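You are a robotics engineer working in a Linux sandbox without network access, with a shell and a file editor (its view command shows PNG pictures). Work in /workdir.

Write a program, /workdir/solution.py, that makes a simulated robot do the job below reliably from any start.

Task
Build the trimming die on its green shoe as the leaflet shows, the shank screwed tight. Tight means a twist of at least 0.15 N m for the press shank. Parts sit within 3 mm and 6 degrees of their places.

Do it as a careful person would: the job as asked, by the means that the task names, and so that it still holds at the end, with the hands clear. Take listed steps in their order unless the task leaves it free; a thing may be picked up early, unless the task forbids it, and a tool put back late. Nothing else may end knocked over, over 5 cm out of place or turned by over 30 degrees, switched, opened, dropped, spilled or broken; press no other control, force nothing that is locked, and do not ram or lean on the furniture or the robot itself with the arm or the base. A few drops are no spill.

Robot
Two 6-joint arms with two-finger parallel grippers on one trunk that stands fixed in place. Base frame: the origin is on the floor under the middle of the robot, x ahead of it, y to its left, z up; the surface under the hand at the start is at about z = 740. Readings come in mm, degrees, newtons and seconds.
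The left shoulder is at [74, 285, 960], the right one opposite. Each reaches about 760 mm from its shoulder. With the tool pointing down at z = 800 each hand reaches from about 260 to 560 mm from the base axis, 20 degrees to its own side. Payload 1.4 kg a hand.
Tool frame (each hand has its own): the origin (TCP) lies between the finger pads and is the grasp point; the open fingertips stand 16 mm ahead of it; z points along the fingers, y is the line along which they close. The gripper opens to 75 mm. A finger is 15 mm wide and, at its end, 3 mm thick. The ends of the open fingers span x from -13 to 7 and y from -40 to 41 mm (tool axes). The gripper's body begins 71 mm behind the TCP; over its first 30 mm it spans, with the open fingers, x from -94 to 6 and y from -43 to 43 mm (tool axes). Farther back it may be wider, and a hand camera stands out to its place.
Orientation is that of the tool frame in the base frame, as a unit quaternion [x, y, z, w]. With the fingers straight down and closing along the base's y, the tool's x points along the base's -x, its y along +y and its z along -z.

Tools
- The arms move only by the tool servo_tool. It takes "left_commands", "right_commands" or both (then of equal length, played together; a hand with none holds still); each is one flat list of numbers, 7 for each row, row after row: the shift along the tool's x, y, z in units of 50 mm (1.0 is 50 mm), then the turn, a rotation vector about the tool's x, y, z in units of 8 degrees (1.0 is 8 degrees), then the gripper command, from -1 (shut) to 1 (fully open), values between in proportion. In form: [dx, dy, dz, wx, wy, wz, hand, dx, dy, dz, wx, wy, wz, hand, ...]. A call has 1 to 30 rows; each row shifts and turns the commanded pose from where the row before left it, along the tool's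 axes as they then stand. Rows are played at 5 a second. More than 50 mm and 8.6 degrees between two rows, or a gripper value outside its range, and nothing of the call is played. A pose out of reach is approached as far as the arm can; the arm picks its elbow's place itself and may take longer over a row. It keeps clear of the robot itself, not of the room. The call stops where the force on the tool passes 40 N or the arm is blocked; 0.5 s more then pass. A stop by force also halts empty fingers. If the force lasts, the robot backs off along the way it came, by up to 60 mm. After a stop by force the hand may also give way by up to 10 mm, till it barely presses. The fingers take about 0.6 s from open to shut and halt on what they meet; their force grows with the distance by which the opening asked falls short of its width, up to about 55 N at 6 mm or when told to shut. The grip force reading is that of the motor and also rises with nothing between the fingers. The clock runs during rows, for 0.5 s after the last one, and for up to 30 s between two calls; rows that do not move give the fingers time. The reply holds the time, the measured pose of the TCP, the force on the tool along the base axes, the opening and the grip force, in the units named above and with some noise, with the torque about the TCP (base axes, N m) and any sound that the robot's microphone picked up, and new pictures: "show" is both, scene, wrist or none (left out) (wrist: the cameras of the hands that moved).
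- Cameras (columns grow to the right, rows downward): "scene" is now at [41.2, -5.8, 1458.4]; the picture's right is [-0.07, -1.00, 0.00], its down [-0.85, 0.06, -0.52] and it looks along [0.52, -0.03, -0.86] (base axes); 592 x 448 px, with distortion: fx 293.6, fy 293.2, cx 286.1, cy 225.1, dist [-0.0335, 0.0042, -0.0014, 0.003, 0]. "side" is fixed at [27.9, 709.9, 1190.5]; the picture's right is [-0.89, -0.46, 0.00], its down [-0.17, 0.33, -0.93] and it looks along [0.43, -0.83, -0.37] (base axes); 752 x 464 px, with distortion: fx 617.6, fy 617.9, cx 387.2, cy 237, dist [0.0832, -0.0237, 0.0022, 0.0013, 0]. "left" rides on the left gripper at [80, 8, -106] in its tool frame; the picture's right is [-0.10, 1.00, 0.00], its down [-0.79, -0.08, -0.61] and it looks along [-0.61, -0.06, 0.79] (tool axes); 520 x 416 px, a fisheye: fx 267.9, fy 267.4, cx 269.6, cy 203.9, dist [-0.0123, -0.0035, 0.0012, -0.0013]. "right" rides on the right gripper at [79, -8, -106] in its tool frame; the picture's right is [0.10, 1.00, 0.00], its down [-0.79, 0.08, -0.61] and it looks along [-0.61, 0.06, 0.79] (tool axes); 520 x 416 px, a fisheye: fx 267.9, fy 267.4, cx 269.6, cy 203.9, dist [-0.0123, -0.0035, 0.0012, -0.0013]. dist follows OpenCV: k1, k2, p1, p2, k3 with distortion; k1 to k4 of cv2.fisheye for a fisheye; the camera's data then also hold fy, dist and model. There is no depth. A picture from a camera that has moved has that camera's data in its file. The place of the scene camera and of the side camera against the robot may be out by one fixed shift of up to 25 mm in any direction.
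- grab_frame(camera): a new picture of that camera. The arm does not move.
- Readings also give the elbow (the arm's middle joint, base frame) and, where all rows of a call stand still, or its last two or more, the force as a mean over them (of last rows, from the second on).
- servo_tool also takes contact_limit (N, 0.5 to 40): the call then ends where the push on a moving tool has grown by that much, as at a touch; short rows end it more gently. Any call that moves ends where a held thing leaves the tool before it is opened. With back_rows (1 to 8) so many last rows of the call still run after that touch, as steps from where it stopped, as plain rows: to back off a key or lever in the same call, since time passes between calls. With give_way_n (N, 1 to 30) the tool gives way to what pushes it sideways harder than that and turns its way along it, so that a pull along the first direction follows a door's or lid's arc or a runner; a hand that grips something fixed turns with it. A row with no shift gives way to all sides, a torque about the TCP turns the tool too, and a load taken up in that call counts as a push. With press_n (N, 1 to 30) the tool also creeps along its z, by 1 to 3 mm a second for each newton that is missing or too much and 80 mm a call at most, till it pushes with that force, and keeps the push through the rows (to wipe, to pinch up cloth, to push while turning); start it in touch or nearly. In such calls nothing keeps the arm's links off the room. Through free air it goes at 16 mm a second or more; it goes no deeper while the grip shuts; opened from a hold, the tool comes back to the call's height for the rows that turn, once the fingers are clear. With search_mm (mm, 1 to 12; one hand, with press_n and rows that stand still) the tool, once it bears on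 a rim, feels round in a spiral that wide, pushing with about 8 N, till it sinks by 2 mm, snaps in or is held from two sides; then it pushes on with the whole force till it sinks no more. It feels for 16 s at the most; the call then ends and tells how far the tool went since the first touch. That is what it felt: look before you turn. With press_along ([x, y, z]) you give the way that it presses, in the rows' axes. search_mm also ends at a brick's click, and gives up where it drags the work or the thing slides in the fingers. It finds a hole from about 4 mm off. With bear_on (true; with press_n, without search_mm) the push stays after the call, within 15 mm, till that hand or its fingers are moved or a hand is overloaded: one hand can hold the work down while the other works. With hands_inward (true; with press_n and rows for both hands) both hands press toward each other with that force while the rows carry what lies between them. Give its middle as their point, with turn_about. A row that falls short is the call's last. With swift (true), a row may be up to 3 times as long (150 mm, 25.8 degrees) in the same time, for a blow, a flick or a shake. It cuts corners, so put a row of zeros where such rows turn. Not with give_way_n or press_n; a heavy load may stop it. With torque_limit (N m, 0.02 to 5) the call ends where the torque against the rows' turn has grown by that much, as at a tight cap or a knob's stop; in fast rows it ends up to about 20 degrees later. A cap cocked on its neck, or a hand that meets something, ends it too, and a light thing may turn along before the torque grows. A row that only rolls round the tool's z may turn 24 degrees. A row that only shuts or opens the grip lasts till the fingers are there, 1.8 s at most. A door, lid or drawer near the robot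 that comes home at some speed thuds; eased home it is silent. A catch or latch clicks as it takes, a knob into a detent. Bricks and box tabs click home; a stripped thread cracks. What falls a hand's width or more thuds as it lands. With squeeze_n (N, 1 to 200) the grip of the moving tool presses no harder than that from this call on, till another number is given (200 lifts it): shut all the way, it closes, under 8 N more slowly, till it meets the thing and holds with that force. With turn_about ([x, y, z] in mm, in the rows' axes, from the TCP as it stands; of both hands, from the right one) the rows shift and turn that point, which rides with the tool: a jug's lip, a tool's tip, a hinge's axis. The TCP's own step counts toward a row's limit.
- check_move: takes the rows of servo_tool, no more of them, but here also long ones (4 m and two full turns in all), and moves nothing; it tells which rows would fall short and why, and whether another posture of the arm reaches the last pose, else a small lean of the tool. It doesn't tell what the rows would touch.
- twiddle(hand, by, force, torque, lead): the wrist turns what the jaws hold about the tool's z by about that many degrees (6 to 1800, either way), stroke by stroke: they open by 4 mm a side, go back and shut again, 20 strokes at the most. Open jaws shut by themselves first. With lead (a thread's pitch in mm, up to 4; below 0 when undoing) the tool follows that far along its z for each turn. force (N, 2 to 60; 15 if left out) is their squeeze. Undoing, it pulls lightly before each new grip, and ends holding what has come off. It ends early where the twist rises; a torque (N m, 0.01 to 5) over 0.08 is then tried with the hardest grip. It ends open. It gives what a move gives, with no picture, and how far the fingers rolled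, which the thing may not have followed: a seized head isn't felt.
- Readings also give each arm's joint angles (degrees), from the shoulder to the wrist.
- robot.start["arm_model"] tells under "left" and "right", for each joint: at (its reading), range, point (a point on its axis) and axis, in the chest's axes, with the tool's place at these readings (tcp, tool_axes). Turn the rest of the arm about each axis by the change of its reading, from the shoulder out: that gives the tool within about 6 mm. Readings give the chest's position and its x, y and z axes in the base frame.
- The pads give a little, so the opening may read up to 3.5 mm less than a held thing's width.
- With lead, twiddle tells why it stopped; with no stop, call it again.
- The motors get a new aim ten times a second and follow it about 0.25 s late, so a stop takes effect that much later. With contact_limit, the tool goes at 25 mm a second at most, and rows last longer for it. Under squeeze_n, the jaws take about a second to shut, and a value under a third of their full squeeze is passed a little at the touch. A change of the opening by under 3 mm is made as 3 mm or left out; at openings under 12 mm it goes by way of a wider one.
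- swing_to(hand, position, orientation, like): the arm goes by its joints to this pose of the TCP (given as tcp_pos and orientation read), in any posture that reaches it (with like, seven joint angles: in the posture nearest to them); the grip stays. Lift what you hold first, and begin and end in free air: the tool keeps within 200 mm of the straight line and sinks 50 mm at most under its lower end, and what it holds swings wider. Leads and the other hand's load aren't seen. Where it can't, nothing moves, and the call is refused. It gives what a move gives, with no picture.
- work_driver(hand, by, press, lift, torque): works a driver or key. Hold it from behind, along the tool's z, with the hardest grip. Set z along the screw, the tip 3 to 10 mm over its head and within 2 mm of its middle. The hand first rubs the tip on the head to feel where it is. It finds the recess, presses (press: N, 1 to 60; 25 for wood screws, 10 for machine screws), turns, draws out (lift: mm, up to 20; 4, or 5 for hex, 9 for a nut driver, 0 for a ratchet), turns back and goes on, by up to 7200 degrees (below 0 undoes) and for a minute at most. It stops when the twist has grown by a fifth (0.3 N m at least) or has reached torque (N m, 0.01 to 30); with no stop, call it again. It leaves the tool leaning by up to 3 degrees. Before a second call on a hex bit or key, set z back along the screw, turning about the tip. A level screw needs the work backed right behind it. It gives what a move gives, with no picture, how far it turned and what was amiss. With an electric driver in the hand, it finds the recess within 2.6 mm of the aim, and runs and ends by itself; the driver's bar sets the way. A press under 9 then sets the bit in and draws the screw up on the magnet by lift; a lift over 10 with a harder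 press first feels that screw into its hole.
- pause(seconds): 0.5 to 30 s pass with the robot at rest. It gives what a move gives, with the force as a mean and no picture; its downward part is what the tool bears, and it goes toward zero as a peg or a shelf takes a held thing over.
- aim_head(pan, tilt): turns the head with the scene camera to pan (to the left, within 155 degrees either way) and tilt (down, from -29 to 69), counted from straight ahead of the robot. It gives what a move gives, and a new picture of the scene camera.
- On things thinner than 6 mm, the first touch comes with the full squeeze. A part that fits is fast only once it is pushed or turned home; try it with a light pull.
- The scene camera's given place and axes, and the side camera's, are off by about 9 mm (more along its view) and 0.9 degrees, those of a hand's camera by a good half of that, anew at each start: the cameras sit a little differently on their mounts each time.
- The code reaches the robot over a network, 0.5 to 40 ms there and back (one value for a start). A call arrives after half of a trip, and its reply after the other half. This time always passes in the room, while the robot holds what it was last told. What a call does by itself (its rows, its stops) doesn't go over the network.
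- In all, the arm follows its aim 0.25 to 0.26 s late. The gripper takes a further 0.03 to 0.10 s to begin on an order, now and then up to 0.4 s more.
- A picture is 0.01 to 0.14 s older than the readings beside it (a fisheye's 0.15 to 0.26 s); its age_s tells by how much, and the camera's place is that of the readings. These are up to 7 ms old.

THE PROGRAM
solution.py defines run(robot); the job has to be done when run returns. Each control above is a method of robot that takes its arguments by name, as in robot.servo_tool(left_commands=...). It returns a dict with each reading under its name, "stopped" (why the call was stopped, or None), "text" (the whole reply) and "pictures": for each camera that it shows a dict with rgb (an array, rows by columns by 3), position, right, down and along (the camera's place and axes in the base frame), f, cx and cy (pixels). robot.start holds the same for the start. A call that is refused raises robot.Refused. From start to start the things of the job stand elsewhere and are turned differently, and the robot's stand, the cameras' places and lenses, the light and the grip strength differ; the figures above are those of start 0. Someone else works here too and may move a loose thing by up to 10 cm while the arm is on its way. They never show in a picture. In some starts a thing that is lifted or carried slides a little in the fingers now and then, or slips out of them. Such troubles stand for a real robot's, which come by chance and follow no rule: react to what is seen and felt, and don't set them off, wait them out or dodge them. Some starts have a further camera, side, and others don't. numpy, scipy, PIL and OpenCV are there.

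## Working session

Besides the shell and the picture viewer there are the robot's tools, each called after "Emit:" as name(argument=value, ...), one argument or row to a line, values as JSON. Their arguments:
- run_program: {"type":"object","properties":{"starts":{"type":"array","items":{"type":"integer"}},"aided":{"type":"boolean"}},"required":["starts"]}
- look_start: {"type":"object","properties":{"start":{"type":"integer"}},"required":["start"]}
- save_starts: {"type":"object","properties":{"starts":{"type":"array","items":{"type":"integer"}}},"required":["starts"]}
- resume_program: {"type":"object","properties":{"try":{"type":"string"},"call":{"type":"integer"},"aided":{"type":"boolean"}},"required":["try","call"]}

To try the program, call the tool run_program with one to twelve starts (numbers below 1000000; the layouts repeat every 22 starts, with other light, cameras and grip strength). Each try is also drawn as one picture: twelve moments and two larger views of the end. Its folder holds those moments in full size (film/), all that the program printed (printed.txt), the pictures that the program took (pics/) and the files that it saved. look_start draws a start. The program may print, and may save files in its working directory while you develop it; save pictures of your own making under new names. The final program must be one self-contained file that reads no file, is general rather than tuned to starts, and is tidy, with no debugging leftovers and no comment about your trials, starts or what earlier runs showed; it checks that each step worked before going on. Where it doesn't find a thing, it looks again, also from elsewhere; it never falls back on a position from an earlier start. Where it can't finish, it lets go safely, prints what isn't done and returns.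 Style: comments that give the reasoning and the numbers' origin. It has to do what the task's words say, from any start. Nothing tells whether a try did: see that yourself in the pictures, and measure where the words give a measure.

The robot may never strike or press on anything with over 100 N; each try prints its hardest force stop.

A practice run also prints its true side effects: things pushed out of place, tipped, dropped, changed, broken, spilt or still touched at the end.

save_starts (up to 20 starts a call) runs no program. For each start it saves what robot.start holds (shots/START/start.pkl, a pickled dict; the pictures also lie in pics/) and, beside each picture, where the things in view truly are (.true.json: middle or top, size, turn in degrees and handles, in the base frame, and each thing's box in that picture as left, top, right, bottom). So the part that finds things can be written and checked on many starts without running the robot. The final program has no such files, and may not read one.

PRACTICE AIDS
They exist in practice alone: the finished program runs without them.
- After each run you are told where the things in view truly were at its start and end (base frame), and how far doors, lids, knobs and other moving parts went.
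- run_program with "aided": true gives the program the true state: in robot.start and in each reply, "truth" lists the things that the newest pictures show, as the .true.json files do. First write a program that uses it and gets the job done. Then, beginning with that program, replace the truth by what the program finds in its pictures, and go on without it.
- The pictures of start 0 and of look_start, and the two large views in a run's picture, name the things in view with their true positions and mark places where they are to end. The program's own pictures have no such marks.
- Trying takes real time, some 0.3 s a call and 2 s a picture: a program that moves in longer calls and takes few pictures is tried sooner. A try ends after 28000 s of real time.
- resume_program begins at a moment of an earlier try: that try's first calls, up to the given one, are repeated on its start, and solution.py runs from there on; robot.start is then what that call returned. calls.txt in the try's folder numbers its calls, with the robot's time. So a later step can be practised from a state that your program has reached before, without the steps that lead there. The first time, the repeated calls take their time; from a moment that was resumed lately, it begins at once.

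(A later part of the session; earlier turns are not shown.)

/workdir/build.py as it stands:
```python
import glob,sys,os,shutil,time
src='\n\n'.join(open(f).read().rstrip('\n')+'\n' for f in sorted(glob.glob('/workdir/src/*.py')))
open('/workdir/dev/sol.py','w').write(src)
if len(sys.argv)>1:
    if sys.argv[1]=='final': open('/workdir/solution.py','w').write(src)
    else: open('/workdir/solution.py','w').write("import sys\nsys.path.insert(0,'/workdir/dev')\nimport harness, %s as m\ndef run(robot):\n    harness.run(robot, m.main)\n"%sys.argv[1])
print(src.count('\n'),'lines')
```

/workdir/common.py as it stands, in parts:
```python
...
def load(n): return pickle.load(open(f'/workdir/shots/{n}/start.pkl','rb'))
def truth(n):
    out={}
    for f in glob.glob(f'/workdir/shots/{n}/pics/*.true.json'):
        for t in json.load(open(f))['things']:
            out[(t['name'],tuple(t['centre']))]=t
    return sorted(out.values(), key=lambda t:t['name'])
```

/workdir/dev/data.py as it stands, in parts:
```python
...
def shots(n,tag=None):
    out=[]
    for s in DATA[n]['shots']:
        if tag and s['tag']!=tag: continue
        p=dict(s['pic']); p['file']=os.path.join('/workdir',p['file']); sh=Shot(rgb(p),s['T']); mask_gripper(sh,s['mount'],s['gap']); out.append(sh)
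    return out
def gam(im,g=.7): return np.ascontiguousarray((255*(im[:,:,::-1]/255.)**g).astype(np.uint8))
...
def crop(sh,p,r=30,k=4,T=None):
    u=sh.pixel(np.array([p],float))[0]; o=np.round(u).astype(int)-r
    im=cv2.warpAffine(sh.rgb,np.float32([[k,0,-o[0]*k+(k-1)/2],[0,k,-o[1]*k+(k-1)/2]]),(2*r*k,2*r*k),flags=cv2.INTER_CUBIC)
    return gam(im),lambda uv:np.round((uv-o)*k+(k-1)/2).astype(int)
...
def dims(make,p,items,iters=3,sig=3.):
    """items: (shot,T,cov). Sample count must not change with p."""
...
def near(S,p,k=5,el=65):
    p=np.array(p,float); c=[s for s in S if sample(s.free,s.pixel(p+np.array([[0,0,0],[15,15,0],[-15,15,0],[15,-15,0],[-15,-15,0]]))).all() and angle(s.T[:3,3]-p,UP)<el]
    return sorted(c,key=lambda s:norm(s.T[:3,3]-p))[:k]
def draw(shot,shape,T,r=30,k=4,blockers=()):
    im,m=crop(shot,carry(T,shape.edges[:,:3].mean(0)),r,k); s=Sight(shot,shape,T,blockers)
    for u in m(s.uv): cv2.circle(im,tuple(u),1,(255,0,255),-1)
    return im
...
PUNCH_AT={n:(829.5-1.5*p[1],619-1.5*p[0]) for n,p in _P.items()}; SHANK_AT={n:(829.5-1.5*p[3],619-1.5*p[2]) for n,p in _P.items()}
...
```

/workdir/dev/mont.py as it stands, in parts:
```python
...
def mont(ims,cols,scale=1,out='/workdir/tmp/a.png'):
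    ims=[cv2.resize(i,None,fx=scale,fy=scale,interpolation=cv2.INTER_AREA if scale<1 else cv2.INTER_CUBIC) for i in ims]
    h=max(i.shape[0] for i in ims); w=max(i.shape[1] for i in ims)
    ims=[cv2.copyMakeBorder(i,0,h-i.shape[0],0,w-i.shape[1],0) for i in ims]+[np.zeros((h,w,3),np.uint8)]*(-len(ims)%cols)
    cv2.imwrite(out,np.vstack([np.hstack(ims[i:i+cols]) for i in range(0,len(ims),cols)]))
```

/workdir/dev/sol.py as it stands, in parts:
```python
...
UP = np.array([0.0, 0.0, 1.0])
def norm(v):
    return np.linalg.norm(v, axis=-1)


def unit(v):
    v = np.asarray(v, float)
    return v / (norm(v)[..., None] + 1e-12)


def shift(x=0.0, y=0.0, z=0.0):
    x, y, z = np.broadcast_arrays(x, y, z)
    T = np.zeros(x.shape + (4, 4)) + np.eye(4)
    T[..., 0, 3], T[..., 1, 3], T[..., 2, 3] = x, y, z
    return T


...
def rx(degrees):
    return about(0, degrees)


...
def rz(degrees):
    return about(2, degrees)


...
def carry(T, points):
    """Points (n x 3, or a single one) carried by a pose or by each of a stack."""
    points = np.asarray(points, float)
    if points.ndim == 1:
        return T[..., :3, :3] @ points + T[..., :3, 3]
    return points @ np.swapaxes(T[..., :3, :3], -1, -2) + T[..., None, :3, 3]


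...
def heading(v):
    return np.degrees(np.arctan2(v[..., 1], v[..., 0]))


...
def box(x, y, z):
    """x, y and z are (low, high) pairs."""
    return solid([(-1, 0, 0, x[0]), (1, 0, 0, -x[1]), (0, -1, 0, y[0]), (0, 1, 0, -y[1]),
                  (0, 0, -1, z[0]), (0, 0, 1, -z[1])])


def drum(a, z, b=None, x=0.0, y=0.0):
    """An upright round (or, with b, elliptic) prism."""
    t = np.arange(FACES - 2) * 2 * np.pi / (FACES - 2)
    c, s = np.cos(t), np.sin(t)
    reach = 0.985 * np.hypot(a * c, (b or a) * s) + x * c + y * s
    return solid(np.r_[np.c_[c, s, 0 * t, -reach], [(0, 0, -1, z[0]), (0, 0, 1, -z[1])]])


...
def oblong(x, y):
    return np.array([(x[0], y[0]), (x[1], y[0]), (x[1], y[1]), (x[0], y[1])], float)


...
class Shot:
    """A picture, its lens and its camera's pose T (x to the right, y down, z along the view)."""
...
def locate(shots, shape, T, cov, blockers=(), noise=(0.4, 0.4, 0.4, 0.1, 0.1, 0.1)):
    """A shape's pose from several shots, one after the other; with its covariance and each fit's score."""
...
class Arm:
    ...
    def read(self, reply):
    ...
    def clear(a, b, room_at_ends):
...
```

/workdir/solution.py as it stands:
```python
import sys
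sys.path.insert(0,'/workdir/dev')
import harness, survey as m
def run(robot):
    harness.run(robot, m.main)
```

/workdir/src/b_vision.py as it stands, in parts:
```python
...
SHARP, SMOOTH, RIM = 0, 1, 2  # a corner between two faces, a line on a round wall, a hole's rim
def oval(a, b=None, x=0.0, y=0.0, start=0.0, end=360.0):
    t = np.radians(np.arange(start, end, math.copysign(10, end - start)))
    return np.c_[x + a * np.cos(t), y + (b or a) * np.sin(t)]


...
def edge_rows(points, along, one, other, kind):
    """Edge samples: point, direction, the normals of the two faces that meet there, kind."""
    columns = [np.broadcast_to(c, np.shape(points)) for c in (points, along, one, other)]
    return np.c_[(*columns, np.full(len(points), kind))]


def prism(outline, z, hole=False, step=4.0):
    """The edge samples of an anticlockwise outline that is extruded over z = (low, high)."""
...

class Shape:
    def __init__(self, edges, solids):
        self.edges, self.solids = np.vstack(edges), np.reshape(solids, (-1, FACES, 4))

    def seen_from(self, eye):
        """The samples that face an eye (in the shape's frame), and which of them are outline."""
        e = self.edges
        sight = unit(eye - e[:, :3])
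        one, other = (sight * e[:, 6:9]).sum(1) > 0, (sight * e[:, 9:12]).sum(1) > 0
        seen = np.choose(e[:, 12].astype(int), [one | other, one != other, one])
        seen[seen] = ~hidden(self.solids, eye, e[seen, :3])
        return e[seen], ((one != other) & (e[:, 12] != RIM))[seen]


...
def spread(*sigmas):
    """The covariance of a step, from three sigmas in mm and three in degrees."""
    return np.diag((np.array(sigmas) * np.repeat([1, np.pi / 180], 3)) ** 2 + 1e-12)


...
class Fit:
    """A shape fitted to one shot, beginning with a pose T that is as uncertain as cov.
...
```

View /workdir/tmp/a.png

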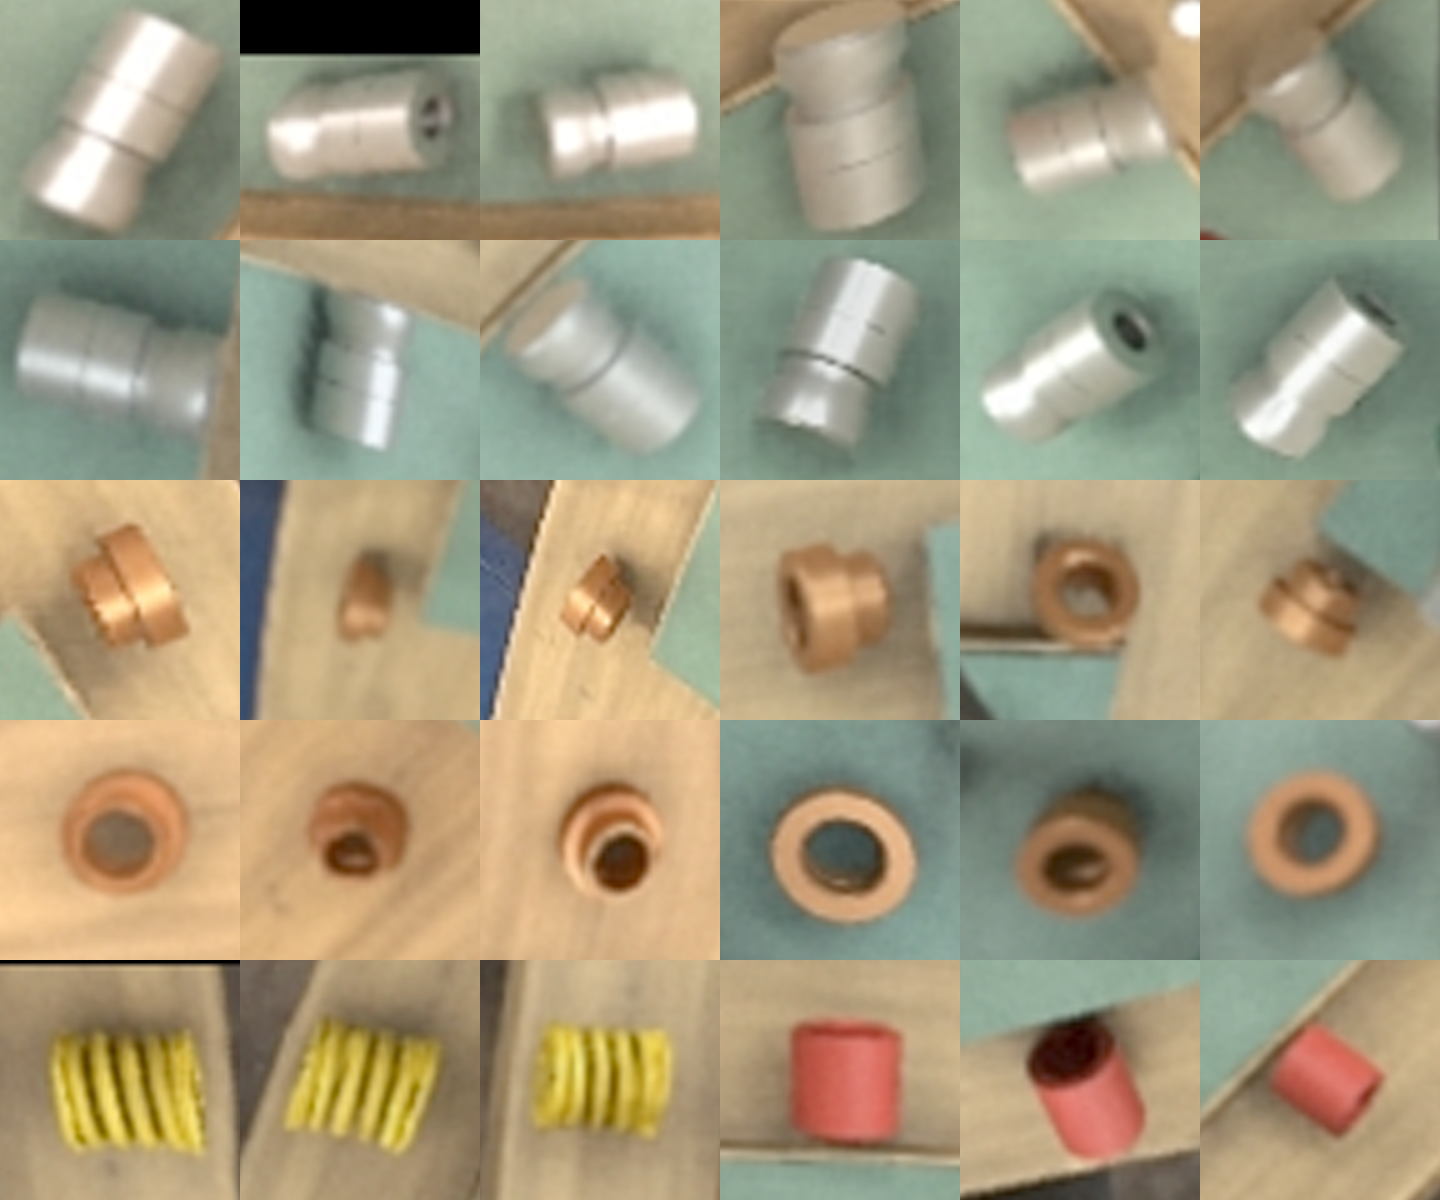

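```bash
cd /workdir && python3 - <<'E'
s=open('src/b_vision.py').read()
s=s.replace('''class Shape:
    def __init__(self, edges, solids):''','''def turned(profile, bores=(0, 0)):
    """A turned part from its outline of (radius, z), bottom to top, and the bores in its two ends."""
    profile = np.array(profile, float)
    faces = np.vstack([(0, -1), unit(np.diff(profile, axis=0))[:, ::-1] * (1, -1), (0, 1)])
    around = lambda r, z, degrees: carry(rz(degrees), (r, 0, z))
    rows, solids = [], []
    for (r, z), one, other in zip(profile, faces, faces[1:]):
        t = np.arange(0, 360, 15.0)
        rows.append(edge_rows(around(r, z, t), around(1, 0, t + 90), around(*one, t), around(*other, t), SHARP))
    for a, b, face in zip(profile, profile[1:], faces[1:]):
        if b[1] > a[1]:
            t, count = np.arange(0, 360, 10.0), math.ceil((b[1] - a[1]) / 3.5)
            solids.append(drum(min(a[0], b[0]), (a[1], b[1])))
            rows += [edge_rows(around(*(a + (b - a) * (k + 0.5) / count), t), around(*unit(b - a), t),
                               around(*face, t - 5), around(*face, t + 5), SMOOTH) for k in range(count)]
    for r, z, facing in zip(bores, profile[[0, -1], 1], (-1, 1)):
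        if r:
            t = np.arange(0, 360, 20.0)
            rows.append(edge_rows(around(r, z, t), around(1, 0, t + 90), UP * facing, around(-1, 0, t), RIM))
    return Shape(rows, solids)


class Shape:
    def __init__(self, edges, solids):''')
open('src/b_vision.py','w').write(s)
E
python3 build.py; cat > tmp/d3.py <<'E'
import sys; sys.path[:0]=['/workdir/dev']
from data import *
f=lambda r:' '.join('%.2f'%v for v in r[0])+' n=%d s=%.2f'%r[1:]
SS={}
def sh(n):
    if n not in SS: SS.clear(); SS[n]=shots(n)
    return SS[n]
def items(name,make,p,ok=lambda t:t['tilt']<2,ns=range(0,22,2),k=3,T_of=None,cov=spread(1.5,1.5,.3,.3,.3,.01)):
    out=[]
    for n in ns:
        for t in truth(n):
            if t['name']==name and ok(t):
                T=shift(*t['centre'])@rz(t['yaw'])
                if t['tilt']>170: T=T@rx(180)
                out+=[(s,T,cov) for s in near(sh(n),t['centre'],k) if norm(s.T[:3,3]-t['centre'])<290]
    return out
tube=lambda p:turned([(p[0],-p[1]/2),(p[0],p[1]/2)],(p[2],p[2]))
print('collar',f(dims(tube,[13,24,9],items('stop collar',0,0),4)))
print('spring',f(dims(tube,[13.5,27.8,9],items('die spring',0,0),4)))
bush=lambda p:turned([(p[0],-p[1]/2),(p[0],p[2]),(p[3],p[2]),(p[3],p[1]/2)],(p[4],p[4]))
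print('bush',f(dims(bush,[11.5,18,.5,14.5,8.5],items('guide bush',0,0,ok=lambda t:t['tilt']<2 or t['tilt']>178,ns=[0,1,3,9,12,14,17,18,19]),4)))
print('pin',f(dims(lambda p:turned([(p[0],-p[1]/2),(p[0],p[1]/2)]),[6,44],items('dowel pin',0,0),4)))
def block(p):
    L,W,H,r,y,a,d,e=p
    t=np.radians(np.linspace(0,180,13))
    o=np.r_[[(-L,W),(-L,-W),(L,-W),(L,W),(a,W)],np.c_[a*np.cos(t),W-e-(d-e)*np.sin(t)],[(-a,W)]]
    return Shape([prism(o,(-H,H),step=4),prism(oval(r,x=38,y=y),(-H,H),True),prism(oval(r,x=-38,y=y),(-H,H),True)],[box((-L,L),(-W,W-d),(-H,H)),box((a,L),(-W,W),(-H,H)),box((-L,-a),(-W,W),(-H,H))])
it=items('die block',0,0,cov=spread(1.5,1.5,.3,.3,.3,1.5))
r=dims(block,[52,19.5,8.9,7,-5.5,32,12,2],it,4); print('block',f(r))
ims=[draw(s,block(r[0]),Fit(s,block(r[0]),T,c).T,55,4) for s,T,c in it[:30:5]]; mont(ims,3)
E
python3 tmp/d3.py
```

```text
947 lines
collar 12.93 23.19 8.51 n=2 s=0.88
spring 13.54 25.32 8.58 n=1 s=0.91
bush 11.50 18.00 0.50 14.50 8.50 n=0 s=nan
pin 5.50 42.98 n=3 s=0.47
block 52.38 19.43 8.33 6.69 -5.37 32.63 11.79 -0.47 n=2 s=0.74
numpy/_core/fromnumeric.py:3860: RuntimeWarning: Mean of empty slice.
  return _methods._mean(a, axis=axis, dtype=dtype,
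numpy/_core/_methods.py:144: RuntimeWarning: invalid value encountered in scalar divide
  ret = ret.dtype.type(ret / rcount)
```

View /workdir/tmp/a.png

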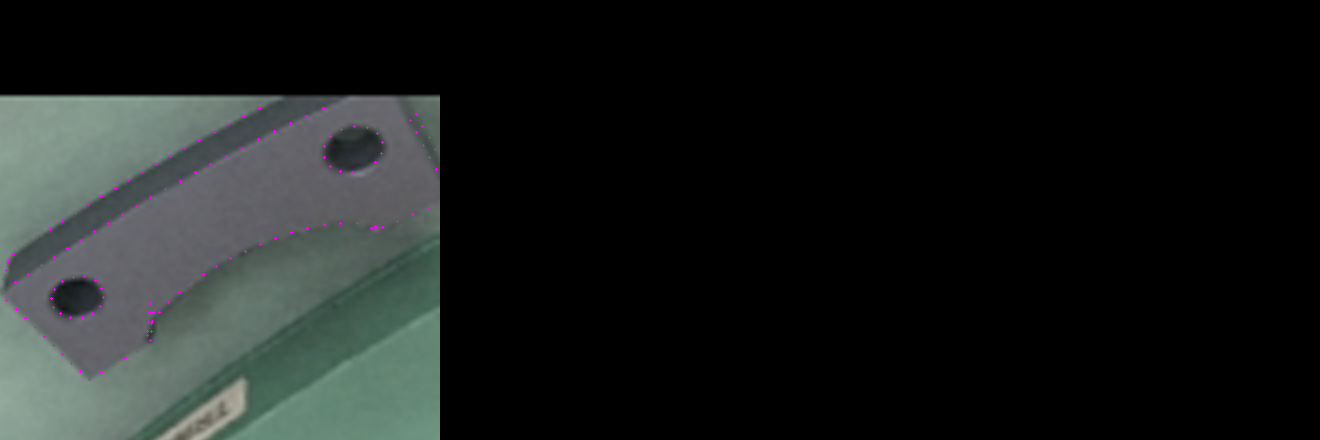

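```bash
cd /workdir && sed -i 's/<290/<340/' tmp/d3.py && cat >> tmp/d3.py <<'E'
def punch(p):
    L,W,t,H,a,b,r,h=p
    return Shape([prism(oblong((-L,L),(-W,W)),(-t,0),step=4.1),prism(oval(a,b),(-t-H,-t),step=4.1),prism(oval(r),(0,h),step=4.1)],[box((-L,L),(-W,W),(-t,0)),drum(a,(-t-H,-t),b),drum(r,(0,h))])
p0=[36,15,8,40,30,10,5,12]; sp=punch(p0); it=[]
for n in (1,2,7,8,13,14,16,17,20):
    S=sh(n); best=None
    for z in (788,800):
        c=near(S,(*PUNCH_AT[n],z),5)
        for yaw in range(0,180,20):
            T,cov,sc=locate(c[:1]+c[:3],sp,shift(*PUNCH_AT[n],z)@rz(yaw),spread(8,8,2,.3,.3,6))
            if best is None or np.nanmean(sc)>best[0]: best=np.nanmean(sc),T,c
    print(n,'%.2f'%best[0],best[1][:3,3])
    if best[0]>.35: it+=[(s,best[1],spread(1,1,1,.3,.3,1)) for s in best[2][:4]]
for n,yaw in ((0,0),(5,0)):
    S=sh(n); c=near(S,(*PUNCH_AT[n],755),6); best=None
    for yaw in range(150,220,10):
        T,cov,sc=locate(c[:1]+c,sp,shift(*PUNCH_AT[n],752)@rz(yaw)@ry(83)@rz(90)@shift(z=22),spread(6,2,6,3,4,1))
        if best is None or np.nanmean(sc)>best[0]: best=np.nanmean(sc),T,c
    print(n,'%.2f'%best[0],best[1]); it+=[(s,best[1],spread(1,1,1,1,1,1)) for s in best[2]]
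r=dims(punch,p0,it,5); print('punch',f(r))
mont([draw(s,punch(r[0]),Fit(s,punch(r[0]),T,c).T,50,3) for s,T,c in it[::-4][:10]],5)
E
python3 tmp/d3.py
```

```text
collar 12.92 23.01 8.60 n=58 s=0.83
spring 13.47 27.07 8.60 n=37 s=0.83
bush 11.23 17.59 0.06 14.20 8.76 n=41 s=0.77
pin 5.36 43.88 n=85 s=0.50
block 52.08 19.14 9.21 6.80 -5.52 31.86 11.81 0.86 n=39 s=0.66
1 0.65 [ 315.71 -231.95  793.57]
2 0.49 [ 510.24 -157.84  810.13]
7 0.60 [327.88 111.55 807.44]
8 0.37 [277.57 325.69 795.02]
13 0.65 [ 265.06 -202.17  797.82]
14 0.57 [372.82  46.92 806.81]
16 0.50 [432.72 -52.84 809.42]
17 0.51 [373.35  53.31 804.66]
20 0.42 [ 369.58 -305.5   808.76]
0 0.27 [[ -0.41  -0.02  -0.91 298.15]
 [ -0.91   0.     0.41 -10.95]
 [ -0.01   1.    -0.02 755.97]
 [  0.     0.     0.     1.  ]]
5 0.43 [[  0.01   0.08  -1.   289.26]
 [ -1.     0.02  -0.01  83.98]
 [  0.01   1.     0.08 761.62]
 [  0.     0.     0.     1.  ]]
punch 36.45 15.53 9.28 39.73 30.56 11.16 4.45 11.35 n=44 s=0.62
```

View /workdir/tmp/a.png

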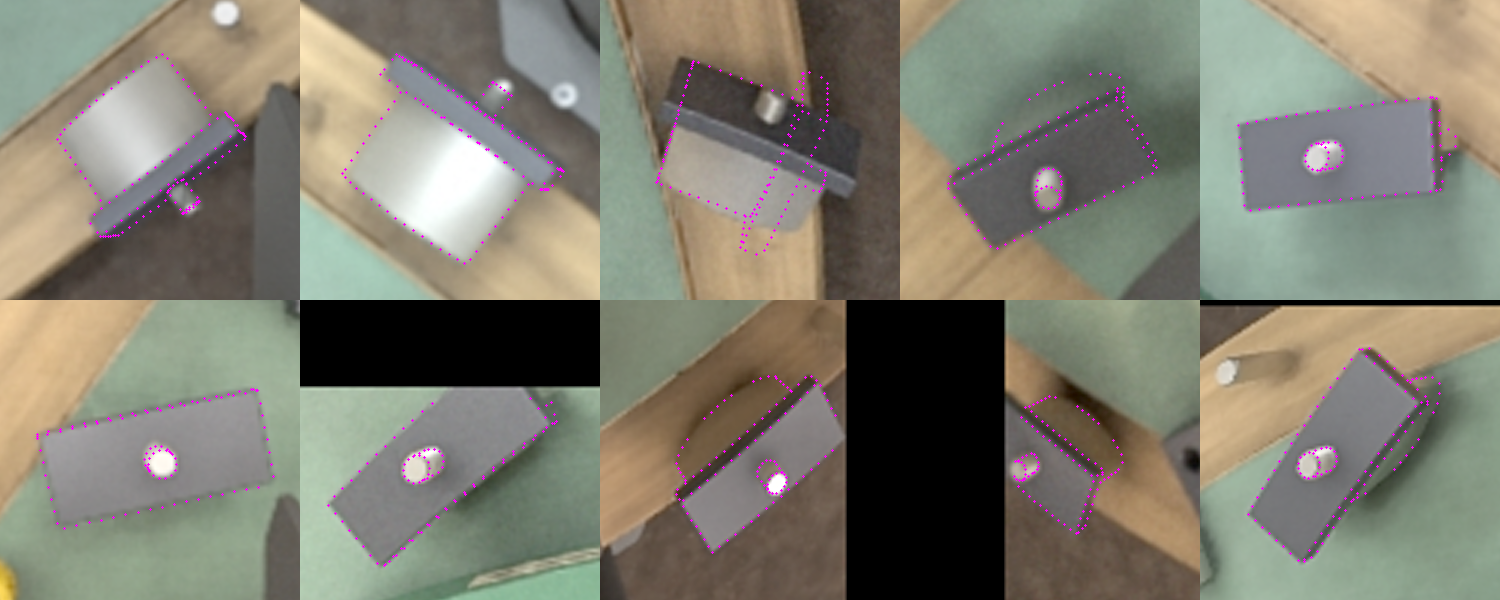

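```bash
cd /workdir && cat > tmp/d4.py <<'E'
import sys; sys.path[:0]=['/workdir/dev']
from data import *
f=lambda r:' '.join('%.2f'%v for v in r[0])+' n=%d s=%.2f'%r[1:]
def punch(p):
    L,W,t,H,a,b,r,h=p
    return Shape([prism(oblong((-L,L),(-W,W)),(-t,0),step=4.1),prism(oval(a,b),(-t-H,-t),step=4.1),prism(oval(r),(0,h),step=4.1)],[box((-L,L),(-W,W),(-t,0)),drum(a,(-t-H,-t),b),drum(r,(0,h))])
p0=[36,15,8,50,30,10,4.5,12]; sp=punch(p0); it=[]
for n,z in ((1,798),(2,810),(7,810),(8,798),(13,798),(14,810),(16,810),(17,810),(20,810)):
    S=shots(n); best=None
    c=near(S,(*PUNCH_AT[n],z),5)
    for yaw in range(0,180,20):
        T,cov,sc=locate(c[:1]+c[:4],sp,shift(*PUNCH_AT[n],z)@rz(yaw),spread(8,8,2,.3,.3,6))
        if best is None or np.nanmean(sc)>best[0]: best=np.nanmean(sc),T,c
    print(n,'%.2f'%best[0],best[1][:3,3])
    if best[0]>.35: it+=[(s,best[1],spread(1,1,1,.3,.3,1)) for s in best[2][:4]]
for n,y0 in ((0,245),(5,180)):
    S=shots(n); c=near(S,(*PUNCH_AT[n],755),6); best=None
    for yaw in range(y0-10,y0+11,10):
        T,cov,sc=locate(c[:1]+c,sp,shift(*PUNCH_AT[n],754)@rz(yaw)@ry(85)@rz(90)@shift(z=25),spread(6,2,6,3,4,1))
        if best is None or np.nanmean(sc)>best[0]: best=np.nanmean(sc),T,c
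    print(n,'%.2f'%best[0],best[1][:3].ravel()); it+=[(s,best[1],spread(1,1,1,1,1,1)) for s in best[2]]
r=dims(punch,p0,it,5); print('punch',f(r))
ims=[draw(s,punch(r[0]),Fit(s,punch(r[0]),T,c).T,50,3) for s,T,c in it[::-3][:5]]
def shank(p):
    r,H,z1,r1,z2,b=p
    return turned([(r,-H/2),(r,z1),(r1,z1+.5),(r,z2),(r,H/2)],(b,0))
p0=[12,38,3,9.5,13,5]; sp=shank(p0); it=[]
for n,z in ((3,764),(21,764),(20,764),(1,764),(12,764),(8,752),(13,752),(10,764)):
    S=shots(n); c=near(S,(*SHANK_AT[n],z),5); best=None
    for yaw in range(0,360,20):
        T,cov,sc=locate(c[:1]+c[:4],sp,shift(*SHANK_AT[n],z)@rz(yaw)@ry(90),spread(.5,4,4,6,.5,0))
        if best is None or np.nanmean(sc)>best[0]: best=np.nanmean(sc),T,c
    print(n,'%.2f'%best[0],best[1][:3,3],heading(best[1][:3,2])); it+=[(s,best[1],spread(1,1,1,1,1,0)) for s in best[2]]
r=dims(shank,p0,it,5); print('shank',f(r))
ims+=[draw(s,shank(r[0]),Fit(s,shank(r[0]),T,c).T,25,6) for s,T,c in it[::5][:5]]
mont(ims,5)
E
python3 tmp/d4.py
```

```text
1 0.59 [ 316.11 -232.08  795.93]
2 0.49 [ 509.76 -157.15  811.1 ]
7 0.62 [327.87 111.44 808.44]
8 0.33 [274.93 325.17 800.3 ]
13 0.69 [ 265.2  -201.96  797.58]
14 0.58 [373.03  47.3  807.43]
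16 0.51 [432.81 -53.25 810.06]
17 0.65 [372.9   53.12 806.5 ]
20 0.44 [ 369.84 -304.51  810.33]
0 0.44 [  0.91   0.05  -0.41 307.07  -0.41   0.08  -0.91 -36.48  -0.01   1.     0.09 760.74]
5 0.40 [  0.01   0.12  -0.99 279.67  -1.     0.01  -0.01  84.11   0.01   0.99   0.12 762.5 ]
punch 36.41 15.48 9.31 49.97 30.65 10.01 4.34 11.81 n=44 s=0.60
3 0.37 [ 492.06 -136.93  764.8 ] -81.57966414518366
21 0.29 [430.96  31.83 764.69] -94.1835607167077
20 0.27 [ 433.89 -244.29  763.81] -16.953427121329586
1 0.23 [ 419.31 -135.74  764.  ] -58.59295659556387
12 0.28 [ 384.   -311.3   763.67] 108.39291102588022
8 0.22 [ 452.47 -324.33  751.08] 5.468303032226325
13 0.28 [ 625.02 -221.1   752.39] 20.560740410931366
10 0.22 [ 344.41 -178.14  764.22] 46.63482136348092
shank 12.14 38.77 3.70 9.77 13.44 5.02 n=24 s=0.34
```

View /workdir/tmp/a.png

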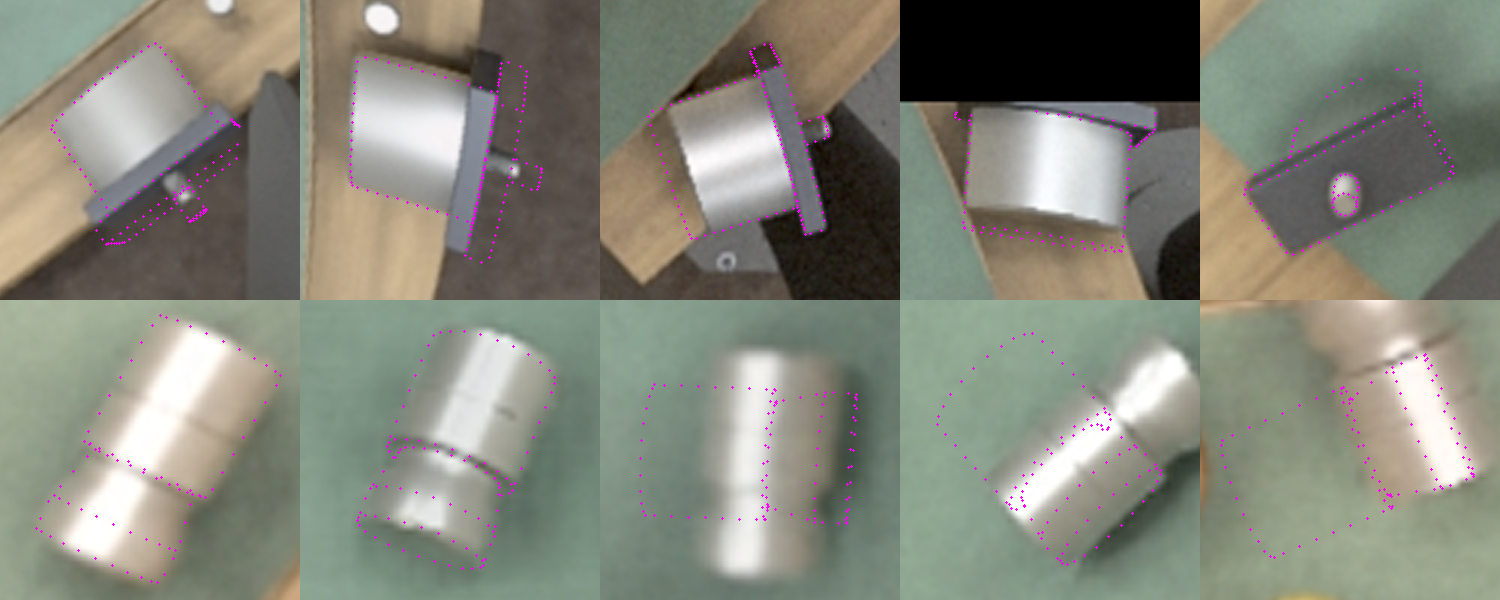

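```bash
cd /workdir && python3 - <<'E'
import sys; sys.path[:0]=['/workdir/dev']
from data import *
a=cv2.imread('shots/0/pics/000_side.png')[0:200,330:560]
ims=[gam(cv2.resize(a,None,fx=3,fy=3,interpolation=cv2.INTER_CUBIC)[:,:,::-1],.5)]
for n in (3,4,7,9):
    p=load(n)['pictures']
    if 'side' in p and len(ims)<2:
        s=Shot(p['side']); ims.append(gam(crop(s,np.array(load(n)['left_tcp_pos'])+(0,0,50),100,3)[0][:,:,::-1],.7))
mont(ims,2)
E
```

```text
(no output)
```

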